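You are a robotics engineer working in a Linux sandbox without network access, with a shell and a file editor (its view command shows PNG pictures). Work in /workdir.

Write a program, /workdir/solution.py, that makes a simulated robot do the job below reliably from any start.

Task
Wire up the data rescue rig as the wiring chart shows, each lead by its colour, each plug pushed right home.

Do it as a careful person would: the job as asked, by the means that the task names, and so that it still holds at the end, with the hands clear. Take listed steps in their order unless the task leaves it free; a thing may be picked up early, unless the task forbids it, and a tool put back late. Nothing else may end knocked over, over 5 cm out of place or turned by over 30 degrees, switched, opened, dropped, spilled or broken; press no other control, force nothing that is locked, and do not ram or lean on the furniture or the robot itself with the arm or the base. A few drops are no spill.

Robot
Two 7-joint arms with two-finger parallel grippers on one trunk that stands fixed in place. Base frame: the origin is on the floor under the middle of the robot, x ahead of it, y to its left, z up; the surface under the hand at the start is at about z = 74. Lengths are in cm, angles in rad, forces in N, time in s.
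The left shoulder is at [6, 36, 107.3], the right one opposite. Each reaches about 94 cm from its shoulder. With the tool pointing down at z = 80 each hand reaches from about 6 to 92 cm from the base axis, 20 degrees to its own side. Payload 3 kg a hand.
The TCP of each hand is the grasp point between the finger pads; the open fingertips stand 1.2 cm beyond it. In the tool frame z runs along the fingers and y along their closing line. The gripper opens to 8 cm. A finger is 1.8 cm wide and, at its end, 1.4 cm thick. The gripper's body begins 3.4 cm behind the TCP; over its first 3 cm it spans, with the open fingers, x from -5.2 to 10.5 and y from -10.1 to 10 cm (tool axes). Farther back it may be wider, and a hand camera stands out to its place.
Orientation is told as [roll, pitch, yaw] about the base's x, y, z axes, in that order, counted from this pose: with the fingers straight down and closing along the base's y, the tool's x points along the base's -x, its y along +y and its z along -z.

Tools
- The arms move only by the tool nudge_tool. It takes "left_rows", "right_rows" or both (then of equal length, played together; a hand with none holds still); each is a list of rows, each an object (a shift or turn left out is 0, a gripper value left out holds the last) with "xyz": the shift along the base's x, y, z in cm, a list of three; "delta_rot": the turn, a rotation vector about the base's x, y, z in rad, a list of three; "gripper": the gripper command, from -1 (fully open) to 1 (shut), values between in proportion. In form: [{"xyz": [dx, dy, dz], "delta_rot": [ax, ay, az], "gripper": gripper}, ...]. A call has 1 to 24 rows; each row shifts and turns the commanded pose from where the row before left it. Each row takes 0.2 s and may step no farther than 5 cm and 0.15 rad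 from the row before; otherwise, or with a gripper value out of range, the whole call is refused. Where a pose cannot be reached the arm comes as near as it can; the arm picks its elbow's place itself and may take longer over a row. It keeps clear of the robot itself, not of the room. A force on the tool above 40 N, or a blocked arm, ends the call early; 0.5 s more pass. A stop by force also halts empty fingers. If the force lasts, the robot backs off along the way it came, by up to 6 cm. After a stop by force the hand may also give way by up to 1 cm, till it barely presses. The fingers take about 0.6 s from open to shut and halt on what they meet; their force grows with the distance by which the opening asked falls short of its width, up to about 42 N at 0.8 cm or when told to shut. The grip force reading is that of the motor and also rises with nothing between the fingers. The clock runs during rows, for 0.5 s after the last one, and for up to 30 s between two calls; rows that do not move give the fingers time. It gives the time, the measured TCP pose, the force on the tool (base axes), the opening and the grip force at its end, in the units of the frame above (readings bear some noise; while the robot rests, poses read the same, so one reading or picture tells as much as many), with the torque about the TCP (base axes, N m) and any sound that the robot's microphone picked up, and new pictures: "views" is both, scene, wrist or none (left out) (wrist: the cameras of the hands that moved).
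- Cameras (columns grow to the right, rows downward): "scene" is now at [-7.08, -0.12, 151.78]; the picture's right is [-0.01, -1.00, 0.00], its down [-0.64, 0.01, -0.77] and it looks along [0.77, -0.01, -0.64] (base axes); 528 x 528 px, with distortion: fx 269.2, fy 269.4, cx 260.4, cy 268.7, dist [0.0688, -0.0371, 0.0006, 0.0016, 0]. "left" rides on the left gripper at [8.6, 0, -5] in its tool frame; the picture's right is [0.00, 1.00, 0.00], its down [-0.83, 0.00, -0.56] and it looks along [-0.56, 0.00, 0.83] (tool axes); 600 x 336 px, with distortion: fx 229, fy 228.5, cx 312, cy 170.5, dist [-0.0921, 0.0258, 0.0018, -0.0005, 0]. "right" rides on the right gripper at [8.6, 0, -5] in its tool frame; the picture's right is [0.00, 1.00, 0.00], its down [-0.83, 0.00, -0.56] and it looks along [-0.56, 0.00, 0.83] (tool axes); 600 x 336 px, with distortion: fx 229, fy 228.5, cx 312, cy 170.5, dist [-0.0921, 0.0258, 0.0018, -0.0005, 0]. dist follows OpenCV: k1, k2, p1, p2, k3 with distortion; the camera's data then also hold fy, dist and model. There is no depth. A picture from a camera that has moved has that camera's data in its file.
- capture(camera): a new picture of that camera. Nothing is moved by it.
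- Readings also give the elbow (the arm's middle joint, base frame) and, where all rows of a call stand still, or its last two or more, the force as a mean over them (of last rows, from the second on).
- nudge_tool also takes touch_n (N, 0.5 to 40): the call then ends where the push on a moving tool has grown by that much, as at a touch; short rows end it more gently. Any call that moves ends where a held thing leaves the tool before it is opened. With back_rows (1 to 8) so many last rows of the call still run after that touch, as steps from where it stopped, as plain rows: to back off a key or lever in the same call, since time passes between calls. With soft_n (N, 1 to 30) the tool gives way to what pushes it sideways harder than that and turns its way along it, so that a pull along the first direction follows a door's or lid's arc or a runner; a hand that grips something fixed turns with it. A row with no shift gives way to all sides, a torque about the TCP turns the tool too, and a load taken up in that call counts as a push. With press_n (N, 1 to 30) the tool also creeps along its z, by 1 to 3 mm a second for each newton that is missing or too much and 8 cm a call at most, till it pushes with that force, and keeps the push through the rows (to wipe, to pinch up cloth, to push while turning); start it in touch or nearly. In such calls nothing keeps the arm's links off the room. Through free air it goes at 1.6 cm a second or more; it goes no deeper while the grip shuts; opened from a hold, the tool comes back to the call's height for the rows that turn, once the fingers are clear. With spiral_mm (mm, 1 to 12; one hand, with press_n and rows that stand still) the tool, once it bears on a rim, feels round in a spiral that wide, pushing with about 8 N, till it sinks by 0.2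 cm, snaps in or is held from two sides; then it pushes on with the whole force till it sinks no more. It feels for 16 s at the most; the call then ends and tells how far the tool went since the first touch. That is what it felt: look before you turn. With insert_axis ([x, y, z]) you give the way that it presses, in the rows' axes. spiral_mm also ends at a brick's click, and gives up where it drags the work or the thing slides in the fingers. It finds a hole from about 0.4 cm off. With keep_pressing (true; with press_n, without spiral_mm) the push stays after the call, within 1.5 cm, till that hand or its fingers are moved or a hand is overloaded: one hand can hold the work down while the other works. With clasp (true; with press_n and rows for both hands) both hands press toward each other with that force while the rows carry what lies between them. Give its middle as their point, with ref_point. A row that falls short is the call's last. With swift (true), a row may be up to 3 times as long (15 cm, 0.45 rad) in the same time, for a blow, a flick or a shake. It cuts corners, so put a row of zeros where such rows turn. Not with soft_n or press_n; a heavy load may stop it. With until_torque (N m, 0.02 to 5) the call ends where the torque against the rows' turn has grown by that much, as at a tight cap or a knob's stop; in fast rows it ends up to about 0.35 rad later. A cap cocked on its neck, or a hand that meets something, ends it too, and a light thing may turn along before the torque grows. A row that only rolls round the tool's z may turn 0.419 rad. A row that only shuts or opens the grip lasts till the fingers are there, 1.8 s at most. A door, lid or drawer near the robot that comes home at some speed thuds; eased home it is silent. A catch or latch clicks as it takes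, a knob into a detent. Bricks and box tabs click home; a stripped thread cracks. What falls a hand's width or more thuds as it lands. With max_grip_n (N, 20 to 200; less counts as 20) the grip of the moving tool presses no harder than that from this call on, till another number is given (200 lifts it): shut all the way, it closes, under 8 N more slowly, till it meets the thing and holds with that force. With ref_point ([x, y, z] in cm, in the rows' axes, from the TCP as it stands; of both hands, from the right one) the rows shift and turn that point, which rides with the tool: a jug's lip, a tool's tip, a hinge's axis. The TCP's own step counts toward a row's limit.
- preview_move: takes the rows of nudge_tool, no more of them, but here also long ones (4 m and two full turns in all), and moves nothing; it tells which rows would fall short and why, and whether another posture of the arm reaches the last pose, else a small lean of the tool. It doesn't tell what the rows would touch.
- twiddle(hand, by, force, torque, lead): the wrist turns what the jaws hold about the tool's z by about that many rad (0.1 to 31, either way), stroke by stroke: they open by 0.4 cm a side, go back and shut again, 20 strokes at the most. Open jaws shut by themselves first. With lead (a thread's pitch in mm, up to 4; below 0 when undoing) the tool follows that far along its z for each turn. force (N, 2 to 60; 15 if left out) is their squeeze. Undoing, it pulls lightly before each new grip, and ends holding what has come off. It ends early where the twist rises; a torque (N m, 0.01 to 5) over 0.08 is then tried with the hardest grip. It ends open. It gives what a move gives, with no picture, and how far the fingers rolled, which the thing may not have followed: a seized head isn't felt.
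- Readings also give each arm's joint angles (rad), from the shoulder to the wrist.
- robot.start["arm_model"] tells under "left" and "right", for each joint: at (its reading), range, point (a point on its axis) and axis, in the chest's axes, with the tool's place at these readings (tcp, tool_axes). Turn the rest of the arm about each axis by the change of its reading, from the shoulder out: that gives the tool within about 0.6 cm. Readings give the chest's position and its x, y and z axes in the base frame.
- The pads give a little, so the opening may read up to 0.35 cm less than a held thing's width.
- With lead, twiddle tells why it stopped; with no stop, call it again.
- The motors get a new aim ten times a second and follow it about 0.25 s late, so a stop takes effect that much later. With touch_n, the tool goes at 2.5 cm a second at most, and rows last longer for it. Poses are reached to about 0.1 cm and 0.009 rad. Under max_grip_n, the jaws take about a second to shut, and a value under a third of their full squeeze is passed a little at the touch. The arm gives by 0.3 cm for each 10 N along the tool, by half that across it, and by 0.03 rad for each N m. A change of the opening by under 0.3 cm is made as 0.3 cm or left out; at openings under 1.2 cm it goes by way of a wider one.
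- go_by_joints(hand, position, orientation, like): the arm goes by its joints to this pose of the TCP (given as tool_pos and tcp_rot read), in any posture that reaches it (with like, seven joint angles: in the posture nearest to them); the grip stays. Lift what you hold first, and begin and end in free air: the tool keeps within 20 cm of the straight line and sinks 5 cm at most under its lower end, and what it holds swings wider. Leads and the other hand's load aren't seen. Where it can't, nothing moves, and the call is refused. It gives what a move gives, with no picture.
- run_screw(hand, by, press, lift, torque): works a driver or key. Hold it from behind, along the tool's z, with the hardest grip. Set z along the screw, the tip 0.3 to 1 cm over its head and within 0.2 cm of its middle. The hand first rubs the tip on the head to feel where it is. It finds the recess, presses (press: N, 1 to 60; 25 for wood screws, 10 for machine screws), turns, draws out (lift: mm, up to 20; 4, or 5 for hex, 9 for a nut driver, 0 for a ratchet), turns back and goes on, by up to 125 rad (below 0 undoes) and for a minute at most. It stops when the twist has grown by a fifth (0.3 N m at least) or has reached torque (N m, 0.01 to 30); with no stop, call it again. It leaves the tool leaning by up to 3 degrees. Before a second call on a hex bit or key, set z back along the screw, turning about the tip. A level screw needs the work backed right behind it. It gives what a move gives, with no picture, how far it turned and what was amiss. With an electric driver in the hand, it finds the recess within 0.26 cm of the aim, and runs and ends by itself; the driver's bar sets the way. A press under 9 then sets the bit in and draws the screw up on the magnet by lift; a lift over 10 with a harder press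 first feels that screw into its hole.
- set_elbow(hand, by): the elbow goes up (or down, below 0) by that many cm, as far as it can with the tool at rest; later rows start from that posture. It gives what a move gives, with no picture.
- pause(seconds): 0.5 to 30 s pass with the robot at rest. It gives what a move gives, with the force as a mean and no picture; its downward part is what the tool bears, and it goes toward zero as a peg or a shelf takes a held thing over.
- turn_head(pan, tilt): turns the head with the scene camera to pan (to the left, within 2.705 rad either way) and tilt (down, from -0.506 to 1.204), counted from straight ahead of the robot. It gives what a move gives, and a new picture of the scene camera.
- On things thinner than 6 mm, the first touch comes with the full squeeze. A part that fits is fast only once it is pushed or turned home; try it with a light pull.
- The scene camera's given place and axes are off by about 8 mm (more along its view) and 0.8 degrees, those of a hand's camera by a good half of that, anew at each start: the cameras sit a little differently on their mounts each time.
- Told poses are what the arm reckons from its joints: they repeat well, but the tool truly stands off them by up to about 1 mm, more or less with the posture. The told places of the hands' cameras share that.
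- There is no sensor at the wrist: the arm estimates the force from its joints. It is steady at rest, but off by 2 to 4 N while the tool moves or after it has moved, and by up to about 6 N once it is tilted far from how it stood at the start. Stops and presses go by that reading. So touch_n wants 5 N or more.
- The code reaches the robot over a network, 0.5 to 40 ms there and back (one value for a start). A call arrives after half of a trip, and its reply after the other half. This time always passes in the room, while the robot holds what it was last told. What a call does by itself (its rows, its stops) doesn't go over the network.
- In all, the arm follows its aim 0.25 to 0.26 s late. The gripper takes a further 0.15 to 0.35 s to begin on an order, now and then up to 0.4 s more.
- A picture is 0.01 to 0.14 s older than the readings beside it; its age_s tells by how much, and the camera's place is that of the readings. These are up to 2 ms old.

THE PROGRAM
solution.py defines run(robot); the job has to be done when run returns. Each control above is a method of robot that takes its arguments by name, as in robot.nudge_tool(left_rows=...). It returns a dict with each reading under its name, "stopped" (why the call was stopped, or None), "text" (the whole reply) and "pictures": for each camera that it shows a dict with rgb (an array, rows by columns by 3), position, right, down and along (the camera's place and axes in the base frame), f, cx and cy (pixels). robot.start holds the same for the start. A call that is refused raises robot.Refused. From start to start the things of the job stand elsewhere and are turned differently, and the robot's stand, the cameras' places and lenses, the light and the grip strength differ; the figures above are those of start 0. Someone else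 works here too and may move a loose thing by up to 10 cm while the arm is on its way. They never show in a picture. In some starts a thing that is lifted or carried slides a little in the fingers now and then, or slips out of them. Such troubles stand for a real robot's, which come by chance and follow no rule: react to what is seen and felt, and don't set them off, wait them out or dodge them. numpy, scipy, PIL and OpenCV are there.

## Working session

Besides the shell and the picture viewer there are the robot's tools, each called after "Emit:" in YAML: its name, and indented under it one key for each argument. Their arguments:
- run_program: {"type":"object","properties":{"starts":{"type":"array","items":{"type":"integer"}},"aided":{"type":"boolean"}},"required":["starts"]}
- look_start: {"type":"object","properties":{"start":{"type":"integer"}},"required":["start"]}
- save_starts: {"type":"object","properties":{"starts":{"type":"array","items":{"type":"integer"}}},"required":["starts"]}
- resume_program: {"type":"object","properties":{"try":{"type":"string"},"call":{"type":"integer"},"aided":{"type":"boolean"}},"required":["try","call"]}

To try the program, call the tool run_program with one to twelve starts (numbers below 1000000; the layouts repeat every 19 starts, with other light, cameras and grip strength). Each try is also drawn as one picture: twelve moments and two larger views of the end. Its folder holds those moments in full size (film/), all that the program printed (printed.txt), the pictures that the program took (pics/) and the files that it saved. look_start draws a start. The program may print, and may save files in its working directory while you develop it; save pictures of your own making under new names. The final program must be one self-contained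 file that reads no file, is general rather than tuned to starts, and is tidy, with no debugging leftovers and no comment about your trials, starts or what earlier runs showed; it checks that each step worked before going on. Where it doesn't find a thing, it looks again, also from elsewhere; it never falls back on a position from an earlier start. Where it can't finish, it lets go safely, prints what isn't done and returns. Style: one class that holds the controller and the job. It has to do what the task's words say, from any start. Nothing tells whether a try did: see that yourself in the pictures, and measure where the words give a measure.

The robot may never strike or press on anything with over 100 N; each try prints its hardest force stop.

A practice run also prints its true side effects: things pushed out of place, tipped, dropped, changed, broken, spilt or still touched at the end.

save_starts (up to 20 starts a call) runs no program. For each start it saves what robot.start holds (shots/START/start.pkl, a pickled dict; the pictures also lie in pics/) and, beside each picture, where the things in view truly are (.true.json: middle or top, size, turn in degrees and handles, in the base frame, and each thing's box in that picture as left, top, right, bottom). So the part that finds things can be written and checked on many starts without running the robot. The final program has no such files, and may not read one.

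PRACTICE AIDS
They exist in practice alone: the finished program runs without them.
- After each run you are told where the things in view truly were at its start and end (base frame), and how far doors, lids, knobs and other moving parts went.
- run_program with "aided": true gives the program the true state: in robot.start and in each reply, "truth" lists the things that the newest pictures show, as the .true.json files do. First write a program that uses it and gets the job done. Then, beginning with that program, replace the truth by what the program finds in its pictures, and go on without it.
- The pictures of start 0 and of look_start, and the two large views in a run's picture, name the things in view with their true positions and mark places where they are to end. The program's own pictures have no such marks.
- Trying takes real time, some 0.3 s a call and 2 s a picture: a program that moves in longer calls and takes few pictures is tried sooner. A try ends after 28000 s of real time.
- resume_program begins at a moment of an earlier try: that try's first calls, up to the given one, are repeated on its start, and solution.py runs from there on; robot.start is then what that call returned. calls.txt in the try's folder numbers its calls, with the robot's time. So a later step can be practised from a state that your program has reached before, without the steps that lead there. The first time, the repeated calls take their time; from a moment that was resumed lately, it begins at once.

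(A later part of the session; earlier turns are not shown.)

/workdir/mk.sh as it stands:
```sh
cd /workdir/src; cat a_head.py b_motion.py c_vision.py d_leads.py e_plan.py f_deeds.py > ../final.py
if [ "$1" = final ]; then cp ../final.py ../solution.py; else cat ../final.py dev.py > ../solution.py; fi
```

View /workdir/v/a.png

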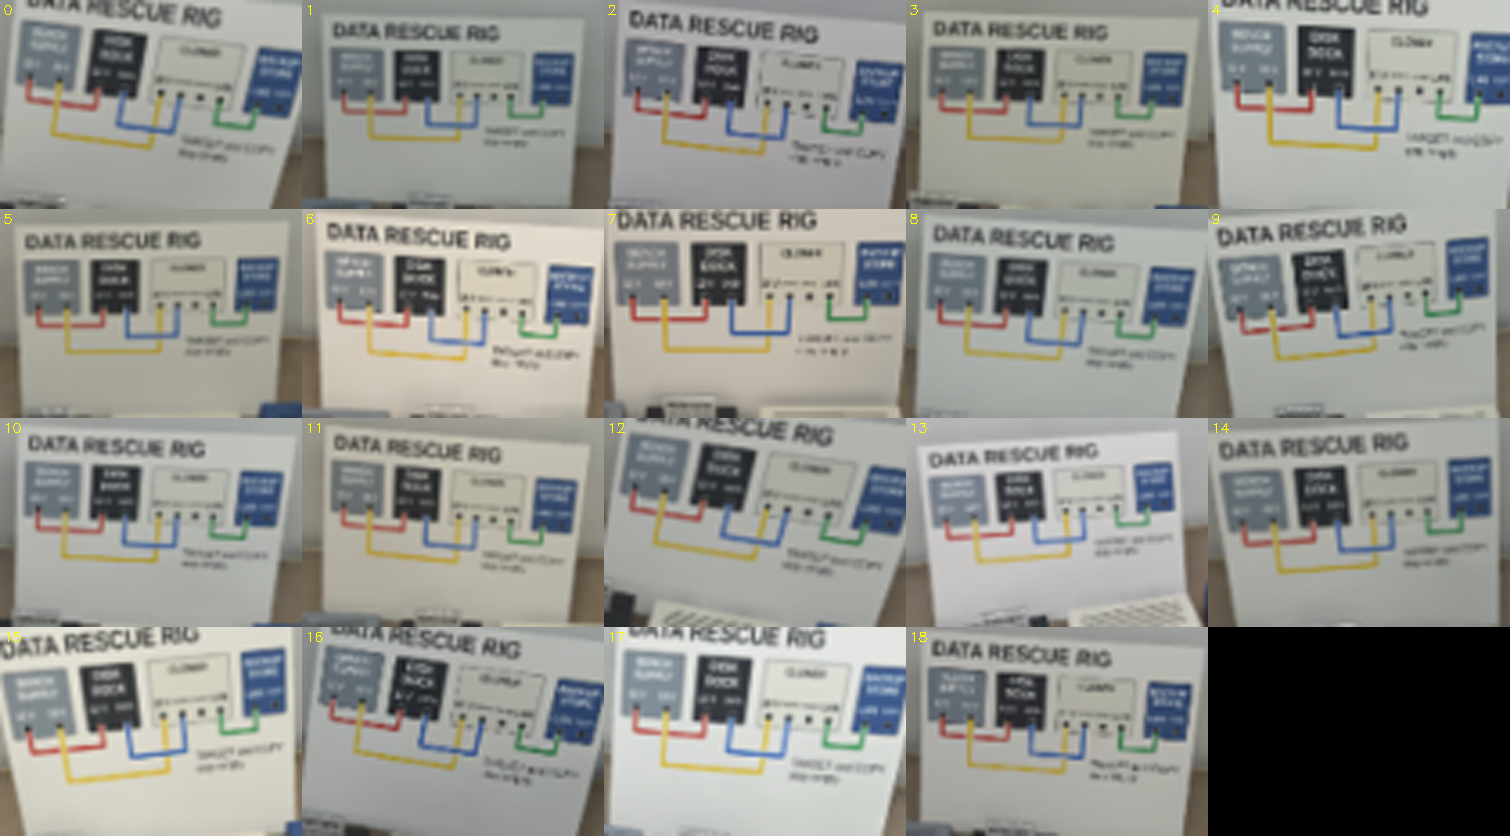

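```bash
cd /workdir && bash mk.sh && wc -l src/*.py solution.py final.py && cat src/a_head.py src/b_motion.py
```

```text
    84 src/a_head.py
   134 src/b_motion.py
   158 src/c_vision.py
   256 src/d_leads.py
    59 src/dev.py
     9 src/dev1.py
   358 src/e_plan.py
   268 src/f_deeds.py
  1317 solution.py
  1258 final.py
  3901 total
"""Wires up the data rescue rig as its wiring chart shows.

Lengths are in cm, forces in N. Planning is done in the rig's frame: x toward
the devices, whose front faces are at x = 0, y to the left of the rig's middle,
z up from the bench. A pose is (x, y, z, roll, pitch, yaw). A hand's own frame
has x ahead (away from its camera), y along the closing line and z up.
"""
from functools import lru_cache
from types import SimpleNamespace as Record

import cv2
import numpy as np
from scipy.optimize import least_squares
from scipy.spatial.transform import Rotation

BENCH_Z = 74.0
BENCH_EDGE = -22.7
SOCKET_Z = 3.2
BODY, RELIEF, CORD, ROUNDING = 2.8, 0.9, 0.4, 0.24
KINDS = {
    'barrel': Record(width=1.2, height=1.2, tip=0.9, hole=(0.64, 0.64)),
    'usb': Record(width=1.7, height=1.0, tip=0.9, hole=(1.38, 0.6)),
    'lan': Record(width=1.5, height=1.3, tip=1.3, hole=(1.32, 0.92)),
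}
SOCKETS = {
    'supply 12 V': (30.3, 'barrel'), 'supply 19 V': (22.7, 'barrel'),
    'dock 12 V': (12.7, 'barrel'), 'dock DATA': (6.3, 'usb'),
    'cloner 19 V': (-2.8, 'barrel'), 'cloner SOURCE': (-7.6, 'usb'),
    'cloner TARGET': (-12.4, 'usb'), 'cloner LAN': (-17.2, 'lan'),
    'store LAN': (-26.05, 'lan'), 'store COPY': (-31.25, 'usb'),
}
WIRING = {
    'red': ('supply 12 V', 'dock 12 V'),
    'yellow': ('supply 19 V', 'cloner 19 V'),
    'blue': ('dock DATA', 'cloner SOURCE'),
    'green': ('cloner LAN', 'store LAN'),
}
LEAD_LENGTH = {'red': 44.0, 'yellow': 51.0, 'blue': 44.0, 'green': 44.4}
# How a cord sinks to the bench behind a plug that is in: lengths along it, and heights there.
ARCH = ((0.0, 3.0, 6.0, 10.0, 14.0), (3.2, 2.9, 2.35, 1.45, 0.65))
# Log chroma of each lead, counted from that of the mat.
CHROMA = {'red': (0.55, -0.37), 'yellow': (0.76, 0.37), 'blue': (-0.85, -0.07), 'green': (-0.33, 0.49)}
# Devices: y from, y to, height, colour.
DEVICES = [(19.0, 33.8, 7.0, (95, 102, 115)), (3.0, 15.8, 6.2, (38, 36, 36)),
           (-19.8, -0.2, 6.2, (185, 180, 165)), (-33.8, -23.0, 7.8, (30, 55, 115))]
DEVICE_DEPTH = 9.0
MAT_RGB = (120, 100, 85)
# Other things to keep off (disk, tool stand, its tools, battery tray): x from, x to, y from, y to, height.
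OBSTACLES = [(3.5, 7.0, 4.5, 14.5, 11.2), (-19.0, 6.0, 45.5, 64.0, 2.5),
             (-17.0, 4.0, 47.5, 64.0, 13.0), (-16.0, 8.0, -70.0, -48.0, 3.0)]
# The hand without its fingers: x from, x to, half width, height of the underside over the TCP.
HAND = [(-1.6, 1.6, 10.1, 3.4), (-2.3, 2.3, 10.3, 4.6), (-3.2, 3.2, 10.3, 7.0), (2.8, 5.2, 1.9, 4.3),
        (-9.4, -3.0, 3.0, 4.5), (-11.3, -9.4, 3.0, 6.0), (-5.5, 5.5, 5.5, 9.0)]
PAD_HALF, PAD_THICK, PAD_BELOW, PAD_GIVE = 0.9, 1.4, 1.2, 0.0025
SIDE = {'left': 1, 'right': -1}
SHOULDER = (6.0, 36.0)
READY_JOINTS = [0.0, 0.0, 0.0, 2.25, 0.0, 0.9, 0.0]
TRAVEL_Z, CARRY_Z = 16.0, 8.5
GRASP_TILT, GRASP_BACK = 6.0, 0.35
STIFFNESS = 32.0
MAP_X, MAP_Y, MAP_CELL = (-26.0, 10.0), (-47.0, 45.0), 0.1


class RigWirer:
    """Finds the rig and the leads with the hand cameras and plugs them in one by one."""

    def __init__(self, robot):
        self.robot = robot
        self.state = robot.start
        self.rig = np.zeros(3)
        self.aim = {hand: self.reading(hand) for hand in SIDE}
        self.mount = {hand: np.zeros(6) for hand in SIDE}
        self.mat = {}
        self.views = []
        self.labels = None
        self.plugs = []
        self.seated = {}
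        self.setbacks = []
        self.shifts = []
        self.last_shift = None
        self.hull = np.array([(x, y, z) for low, high, half, z in HAND
                              for x in np.linspace(low, high, int((high - low) / 0.8) + 2)
                              for y in np.linspace(-half, half, int(half / 0.3) + 2)])

    # ---------------------------------------------------------------- frames and motion

    @staticmethod
    def pose(x, y, z, yaw=0.0, tilt=0.0, roll=0.0):
        """A pose from angles in degrees; with a tilt the fingers point forward."""
        return np.array([x, y, z, *np.radians([roll, -tilt, yaw])])

    @staticmethod
    def axes(pose):
        return Rotation.from_euler('xyz', pose[3:]).as_matrix()

    def compose(self, frame, pose):
        """A pose that is given in the frame of another."""
        axes = self.axes(frame)
        return np.r_[frame[:3] + axes @ pose[:3], Rotation.from_matrix(axes @ self.axes(pose)).as_euler('xyz')]

    def inverse(self, pose):
        axes = self.axes(pose)
        return np.r_[-pose[:3] @ axes, Rotation.from_matrix(axes.T).as_euler('xyz')]

    @staticmethod
    def at_height(pose, z):
        return np.r_[pose[:2], z, pose[3:]]

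    @staticmethod
    def heading(yaw):
        return np.array([np.cos(yaw), np.sin(yaw)])

    @staticmethod
    def wrapped(angle):
        return (angle + np.pi) % (2 * np.pi) - np.pi

    @staticmethod
    def placement(rig):
        """Origin and axes of the rig's frame in the base frame."""
        return np.array([rig[0], rig[1], BENCH_Z]), Rotation.from_euler('z', rig[2]).as_matrix()

    def to_base(self, pose):
        origin, axes = self.placement(self.rig)
        return np.r_[origin + axes @ pose[:3], pose[3:5], pose[5] + self.rig[2]]

    def to_rig(self, pose):
        origin, axes = self.placement(self.rig)
        return np.r_[(pose[:3] - origin) @ axes, pose[3:5], pose[5] - self.rig[2]]

    def reading(self, hand, near_yaw=0.0):
        pose = np.r_[self.state[hand + '_tool_pos'], self.state[hand + '_tcp_rot']]
        pose[5] = near_yaw + self.wrapped(pose[5] - near_yaw)
        return pose

    def where(self, hand):
        return self.to_rig(self.reading(hand, self.aim[hand][5]))

    def aimed(self, hand, x=0.0, y=0.0, z=0.0):
        """The commanded pose in the rig's frame, shifted."""
        return self.to_rig(self.aim[hand]) + [x, y, z, 0, 0, 0]

    def force(self, hand):
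        return np.array(self.state[hand + '_wrist_force']) @ self.placement(self.rig)[1]

    def width(self, hand):
        return self.state[hand + '_grip_width']

    def thickness(self, hand):
        """The width of what the fingers hold, with the give of their pads allowed for."""
        return self.width(hand) + PAD_GIVE * self.state[hand + '_grasp_force']

    def rows(self, hand, poses, step, turn=0.135):
        """Rows that lead from the commanded pose through the given ones."""
        track = [self.aim[hand]]
        for pose in poses:
            start, end = track[-1], self.to_base(pose)
            shift = end - start
            count = int(np.ceil(max(np.linalg.norm(shift[:3]) / step, np.linalg.norm(shift[3:]) / turn, 1)))
            track += [start + shift * k / count for k in range(1, count + 1)]
        turns = Rotation.from_euler('xyz', np.array(track)[:, 3:])
        turns = (turns[1:] * turns[:-1].inv()).as_rotvec()
        return [{'xyz': (b[:3] - a[:3]).tolist(), 'delta_rot': w.tolist()}
                for a, b, w in zip(track, track[1:], turns)]

    def move(self, paths, step=4.5, opening=None, settle=0, slack=1.0, **options):
        """Moves each named hand through its poses; raises RuntimeError unless all arrive."""
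        rows = {hand: self.rows(hand, poses, step) for hand, poses in paths.items()}
        count = max(map(len, rows.values())) + settle
        for hand, poses in paths.items():
            rows[hand] += [{} for _ in range(count - len(rows[hand]))]
            self.aim[hand] = self.to_base(poses[-1])
            if opening is not None:
                rows[hand][0]['gripper'] = 1 - opening / 4
        trouble = None
        for first in range(0, count, 24):
            self.state = self.robot.nudge_tool(
                **{hand + '_rows': rows[hand][first:first + 24] for hand in rows}, **options)
            trouble = self.state['stopped']
            if trouble:
                break
        for hand in paths:
            now = self.reading(hand, self.aim[hand][5])
            error = now - self.aim[hand]
            if np.linalg.norm(error[:3]) > slack or np.linalg.norm(error[3:]) > 0.08:
                trouble = trouble or f'the {hand} hand fell short'
        if trouble:
            for hand in paths:
                self.aim[hand] = self.reading(hand, self.aim[hand][5])
            raise RuntimeError(trouble)

    def grip(self, hand, opening, **options):
        self.state = self.robot.nudge_tool(**{hand + '_rows': [{'gripper': 1 - opening / 4}]}, **options)
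        if self.state['stopped']:
            self.aim[hand] = self.reading(hand, self.aim[hand][5])

    def reach(self, hand, pose, step=3.0):
        """Moves to a pose; gives what must be added to poses near it for the hand to be truly there."""
        self.move({hand: [pose]}, step=step, settle=1)
        return np.r_[(pose - self.where(hand))[:3], 0, 0, 0]

    def rise(self, hand):
        """Goes straight up until the hand is over everything on the bench."""
        lack = TRAVEL_Z - 2.0 - self.aimed(hand)[2]
        if lack > 0:
            self.move({hand: [self.aimed(hand, z=min(lack, 4.0)), self.aimed(hand, z=lack + 2.0)]}, step=3.0, slack=3.0)

    def rest_pose(self, hand):
        return self.to_rig(self.pose(37.0, 57.0 * SIDE[hand], BENCH_Z + 30.0))

    def straighten(self, hand):
        """Takes the arm to its rest pose in the ready posture."""
        self.rise(hand)
        self.move({hand: [self.aimed(hand, z=max(26.0 - self.aimed(hand)[2], 0.0))]}, slack=8.0)
        goal = self.to_base(self.rest_pose(hand))
        self.state = self.robot.go_by_joints(hand=hand, position=goal[:3].tolist(),
                                             orientation=goal[3:].tolist(), like=READY_JOINTS)
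        self.aim[hand] = self.reading(hand)
```

```bash
cd /workdir && cat src/f_deeds.py
```

```text
    # ---------------------------------------------------------------- deeds

    def approach(self, hand, pose, opening, settle=0):
        """Sends the other hand out of the way and brings this one over a place and down to the pose."""
        other = next(name for name in SIDE if name != hand)
        self.move({other: [self.rest_pose(other)]}, slack=5.0)
        self.move({hand: [self.at_height(pose, max(TRAVEL_Z, pose[2])), pose]}, opening=opening, settle=settle)

    def feel(self, hand, poses, step, force):
        """Moves until the hand meets something; True if it went all the way."""
        try:
            self.move({hand: poses}, step=step, touch_n=force)
        except RuntimeError:
            return False
        return True

    def lower(self, hand, pose, slant=0.0):
        """Sets the fingers down, and stops if they meet something; gives the arm's offset there."""
        offset = self.reach(hand, pose + [-slant, 0, 2.6, 0, 0, 0])
        heights = (2.1, 1.6, 1.2, 0.85, 0.55, 0.35, 0.2, 0.1, 0.0, 0.0)
        self.feel(hand, [pose + offset + [-slant * min(z, 1), 0, z, 0, 0, 0] for z in heights], 0.6, 12.0)
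        error = self.where(hand) - pose
        if np.linalg.norm(error[:2]) > 0.35 or error[2] > 0.2:
            raise RuntimeError(f'the {hand} hand did not get down to its place')
        return offset

    def rake(self, plan):
        hand = plan.hand
        self.approach(hand, self.at_height(plan.pose - [0.4, 0, 0, 0, 0, 0], 10.0), 0.0)
        end = plan.end + self.lower(hand, plan.pose, slant=0.4)
        for _ in range(3):
            if self.feel(hand, [end], 1.0, 15.0):
                break
            self.move({hand: [self.aimed(hand, z=0.1)]})
            end[2] += 0.1
        self.move({hand: [self.aimed(hand, 0.6, 0, 0.1), self.aimed(hand, 0.6, 0, 3.0)]}, step=1.5)

    def carry(self, plan):
        hand = plan.hand
        self.approach(hand, self.at_height(plan.pose, 10.0), plan.opening)
        self.lower(hand, plan.pose)
        self.grip(hand, 0.0)
        if not 0.25 * plan.width < self.width(hand) < plan.width + 0.5:
            self.grip(hand, plan.opening)
            raise RuntimeError(f'the {plan.plug.colour} lead is not in the fingers')
        self.move({hand: plan.path}, step=1.5, touch_n=12.0)
        self.grip(hand, plan.width + 1.4)

    def flatten(self, hand, kind, pose, gap):
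        """Takes a propped plug lightly and presses it flat on the mat; gives its pose there."""
        rise = pose[2] + GRASP_BACK * np.sin(pose[4]) - kind.height / 2 + 0.25
        offset = self.lower(hand, self.grasp_pose(pose, rise))
        self.grip(hand, kind.width - 0.25)
        before = self.where(hand)
        back = (BODY / 2 + kind.tip) * (1 - np.cos(pose[4])) * self.heading(pose[5])
        goal = self.grasp_pose(pose - [*back, 0, 0, 0, 0], 0.0)
        self.feel(hand, [goal + offset, goal + offset - [0, 0, 0.7, 0, 0, 0]], 0.15, 18.0)
        if self.where(hand)[2] > goal[2] + 0.7:
            self.grip(hand, kind.width + 1.0)
            self.lower(hand, self.grasp_pose(pose, gap))
        return pose + np.r_[(self.where(hand) - before)[:2], 0, 0, 0, 0]

    def take(self, plan):
        """Takes a plug by its body; gives its pose in the hand's frame."""
        hand, plug, kind = plan.hand, plan.plug, self.kind(plan.plug.colour)
        opening, yaw = kind.width + 1.0, self.easiest(hand, plug.pose)[0][5]
        hover = self.pose(*(plug.pose[:2] + 3.5 * self.heading(yaw)), 9.0, np.degrees(yaw), -10)
        hover[2] += max(self.lack(hover, opening) + 1.0, 0)
        self.approach(hand, hover, opening, settle=2)
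        view = self.look(hand)
        pose, misfit = self.fit_plug(view, plug.colour, plug.pose, (0.5, 0.5, 0, 0, 0, 0.3))
        if misfit > 0.35 or np.linalg.norm(pose[:2] - plug.pose[:2]) > 0.8:
            raise RuntimeError(f'the {plug.colour} plug is no longer where it was')
        pose[5] = yaw + self.wrapped(pose[5] - yaw)
        pose = self.fit_pitch(view, plug.colour, pose)
        self.move({hand: [self.at_height(self.grasp_pose(pose, plan.gap), hover[2])]}, step=3.0)
        if pose[4] > 0:
            pose = self.flatten(hand, kind, pose, plan.gap)
        else:
            self.lower(hand, self.grasp_pose(pose, plan.gap))
        self.grip(hand, 0.0)
        if kind.height < kind.width and abs(self.thickness(hand) - kind.height) < 0.09:
            self.move({hand: [self.aimed(hand, z=1.2)]}, step=0.6)
            self.grip(hand, opening)
            raise RuntimeError(f'the {plug.colour} plug stood on its edge')
        if abs(self.thickness(hand) - kind.width) > 0.1:
            self.grip(hand, opening)
            raise RuntimeError(f'the {plug.colour} plug is not squarely in the fingers')
        now = self.where(hand)
        along = (pose[:2] - now[:2]) @ self.heading(now[5])
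        lying = np.r_[now[:2] + along * self.heading(now[5]), kind.height / 2, 0, 0, now[5]]
        clear = self.aimed(hand, *(-2.5 * self.heading(now[5])), 0.3)
        if plan.covered and self.lack(clear, kind.width) <= 0:
            self.feel(hand, [self.aimed(hand, z=0.3), clear], 0.5, 10.0)
        return self.compose(self.inverse(now), lying)

    def draw_through(self, hand, pose, socket):
        """Pulls the held plug's lead along, then brings the slack back in a bow."""
        self.feel(hand, [self.at_height(self.aimed(hand), min(pose[2], TRAVEL_Z + 1)), pose], 2.0, 8.0)
        now = self.aimed(hand)
        inside = self.pose(now[0], np.clip(now[1] - 6.0 * np.sign(now[5]), -42, 42), now[2], 0.0, GRASP_TILT)
        self.move({hand: [inside, self.pose(-11.0, SOCKETS[socket][0], CARRY_Z + 1.5, 0.0, GRASP_TILT)]}, step=2.0)

    def inspect(self, hand, colour, held):
        """Looks how the plug sits in the fingers; gives its pose in the hand's frame."""
        view, now = self.look(hand), self.where(hand)
        expected = self.compose(now, held)
        pose, misfit = self.fit_plug(view, colour, expected, (0, 0.1, 0, 0, 0, 0))
        shifted, rest = self.fit_plug(view, colour, expected, (0, 0.1, 0.3, 0, 0.1, 0))
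        if rest < 0.9 * misfit and (abs(shifted[2] - pose[2]) > 0.17 or abs(shifted[4] - pose[4]) > 0.07):
            pose, misfit = shifted, rest
        if misfit > 0.3 or self.width(hand) < self.kind(colour).width - 0.3:
            raise RuntimeError(f'the {colour} plug has slipped')
        return self.compose(self.inverse(now), pose)

    def holding_at(self, held, colour, tip):
        """The hand's pose that holds the plug square to the devices with its tip at this point."""
        pitch = np.clip(0.0, held[4] - np.radians(15), held[4])
        if abs(pitch) > np.radians(8):
            raise RuntimeError(f'the {colour} plug has turned in the fingers')
        plug = self.compose(np.r_[tip, 0, pitch, 0], self.pose(-BODY / 2 - self.kind(colour).tip, 0, 0))
        return self.compose(plug, self.inverse(held))

    def push(self, hand, start, offset, depth, gentle=False, snapped=False):
        """Pushes the held plug on in steps until it stands firm, then eases off. At the pose start its
        tip is at the socket's mouth; depth counts from there. A gentle push ends early where the tip
        has not entered. Gives whether the plug snapped home, and the depth reached."""
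        idle, command, load = self.force(hand)[0], depth, 0.0
        while command < 3.5 and load < (19.0 if snapped else 32.0 if depth > 0.3 else 13.0 if gentle and depth < 0.15 else 27.0):
            command += min(0.25, (34.0 - load) / STIFFNESS)
            self.move({hand: [start + offset + [command, 0, 0, 0, 0, 0]]}, settle=1, slack=2.0)
            snapped = snapped or self.heard_snap()
            load, depth = idle - self.force(hand)[0], self.where(hand)[0] - start[0]
        self.move({hand: [self.aimed(hand, x=min(8.0 - load, 0) / STIFFNESS)]}, settle=1, slack=2.0)
        return snapped or self.heard_snap(), depth

    def heard_snap(self):
        return 'snap' in str(self.state.get('heard'))

    def insert(self, hand, colour, socket, held):
        """Pushes the held plug into its socket until it snaps home, and lets go of it."""
        mouth = np.array([0.0, SOCKETS[socket][0], SOCKET_Z])
        for up, gentle in ((0, True), (0, False), (0.2, True), (-0.2, True)):
            held = self.inspect(hand, colour, held)
            start = self.holding_at(held, colour, mouth + [0, 0, up])
            before = start - [1.5, 0, 0, 0, 0, 0]
            offset = self.reach(hand, before, step=1.5)
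            self.move({hand: [before + offset + [0.6, 0, 0, 0, 0, 0]]}, step=0.3, settle=1)
            offset[1:3] += (start - self.where(hand))[1:3] / 2
            snapped, depth = self.push(hand, start, offset, -0.9, gentle)
            if snapped:
                self.grip(hand, self.kind(colour).width + 1.0)
                self.seated[socket] = Record(colour=colour, first=None, pushes=0, pressed=False, loose=False)
                self.shifts = [entry for entry in self.shifts if entry[0] != colour]
                return
            self.move({hand: [before - [1.0, 0, 0, 0, 0, 0]]}, step=1.0, settle=2)
            held = self.compose(held, self.pose(-depth * (depth < 0.3), 0, 0))
        raise RuntimeError(f'the {colour} plug does not go into {socket}')

    def plug_in(self, plan):
        hand, colour, socket = plan.hand, plan.plug.colour, plan.socket
        held = self.take(plan)
        ready = self.holding_at(held, colour, [-4.0, SOCKETS[socket][0], SOCKET_Z])
        if plan.draw is not None:
            self.draw_through(hand, plan.draw, socket)
        self.move({hand: [self.at_height(self.aimed(hand), CARRY_Z), self.at_height(ready, CARRY_Z), ready]},
                  step=2.0, settle=2, touch_n=14.0)
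        self.insert(hand, colour, socket, held)

    def press_home(self, socket):
        """Takes hold of a plug that is in, which sets it straight, and pushes it until it stands firm."""
        seat, home = self.seated[socket], self.home_pose(socket)
        kind, out = self.kind(seat.colour), max(seat.out, 0.0)
        seat.pushes += 1
        grasp = self.grasp_pose(home - [out, 0, 0, 0, 0, 0], SOCKET_Z - kind.height / 2 + 0.1)
        aside = np.array([0, np.clip(seat.aside, -0.5, 0.5) * seat.loose, 0, 0, 0, 0])
        hand = min(SIDE, key=lambda hand: self.strain(hand, grasp) + 0.01 * abs(home[1] - 25 * SIDE[hand]))
        self.approach(hand, self.at_height(grasp, 10.0), kind.width + (1.8 if seat.loose or seat.pushes > 1 else 1.0))
        offset = self.lower(hand, grasp + aside)
        if aside.any():
            self.move({hand: [grasp + offset]}, step=0.3)
        self.grip(hand, 0.0)
        if abs(self.thickness(hand) - kind.width) < 0.3:
            self.push(hand, grasp - [kind.tip - out, 0, 0, 0, 0, 0], offset, kind.tip - out, snapped=out < 0.3)
            seat.first = None
        self.grip(hand, kind.width + 1.0)
        self.rise(hand)

    def let_go(self, hand):
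        """Lays down on the mat whatever the hand still holds."""
        if self.state[hand + '_grasp_force'] < 10.0 or not 0.1 < self.width(hand) < 2.5:
            return
        now = self.aimed(hand)
        place = self.low_pose((np.clip(now[0], -18.0, -13.5), np.clip(now[1], -39, 39)), now[5], GRASP_TILT, 0.5)
        self.feel(hand, [self.at_height(place, now[2] + 1.0)], 1.5, 10.0)
        self.feel(hand, [self.at_height(self.aimed(hand), place[2])], 1.5, 10.0)
        self.grip(hand, self.width(hand) + 1.2)

    def withdraw(self):
        """Brings both hands up, and into the ready posture if they have strayed from it."""
        for hand in SIDE:
            self.rise(hand)
        for hand in SIDE:
            joints = np.abs(self.state[hand + '_joint angles'])
            if joints[0] > 1.4 or joints[2] > 0.9 or joints[4] > 1.0:
                self.straighten(hand)

    # ---------------------------------------------------------------- the job

    def review(self):
        """Counts the last shift as a setback if it has left its plug where it was."""
        plan, self.last_shift = self.last_shift, None
        if plan is not None and any(plug.colour == plan.plug.colour and np.linalg.norm((plug.pose - plan.plug.pose)[:2]) < 2.0
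                                    for plug in self.plugs):
            self.setbacks.append((plan.plug.colour, plan.deed, plan.point))

    def step(self):
        """Looks, and does one deed; False once there is nothing left that can be done."""
        self.withdraw()
        for shift in (0.0, 5.0, -5.0):
            self.survey(shift)
            self.review()
            complete = len(self.seated) == 2 * len(WIRING)
            doubtful = [socket for socket, seat in self.seated.items()
                        if seat.loose and seat.pushes < 6 or complete and not seat.pressed and seat.pushes < 6]
            for socket in sorted(doubtful, key=SOCKETS.get):
                self.press_home(socket)
                self.seated[socket].pressed = complete
            if doubtful:
                return True
            plan = self.choose()
            if plan is not None or complete:
                break
        if plan is None:
            return False
        for seat in self.seated.values():
            seat.pressed = False
        if plan.deed != 'grasp':
            self.shifts.append((plan.plug.colour, plan.deed))
        try:
            {'grasp': self.plug_in, 'carry': self.carry, 'rake': self.rake}[plan.deed](plan)
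        except RuntimeError:
            self.setbacks.append((plan.plug.colour, plan.deed, plan.point))
            raise
        self.last_shift = None if plan.deed == 'grasp' else plan
        return True

    def work(self):
        if not self.calibrate():
            print('Not done: the rig was not found.')
            return
        for _ in range(70):
            try:
                if not self.step():
                    break
            except (RuntimeError, self.robot.Refused) as trouble:
                print('Trying again:', trouble)
                for hand in SIDE:
                    self.let_go(hand)
        self.withdraw()
        self.move({hand: [self.rest_pose(hand)] for hand in SIDE}, opening=8.0, slack=10.0)
        missing = [f'{colour} into {socket}' for colour, sockets in WIRING.items() for socket in sockets
                   if socket not in self.seated or self.seated[socket].loose]
        print('Not done: ' + ', '.join(missing) if missing else 'All eight plugs are home.')


def run(robot):
    RigWirer(robot).work()
```

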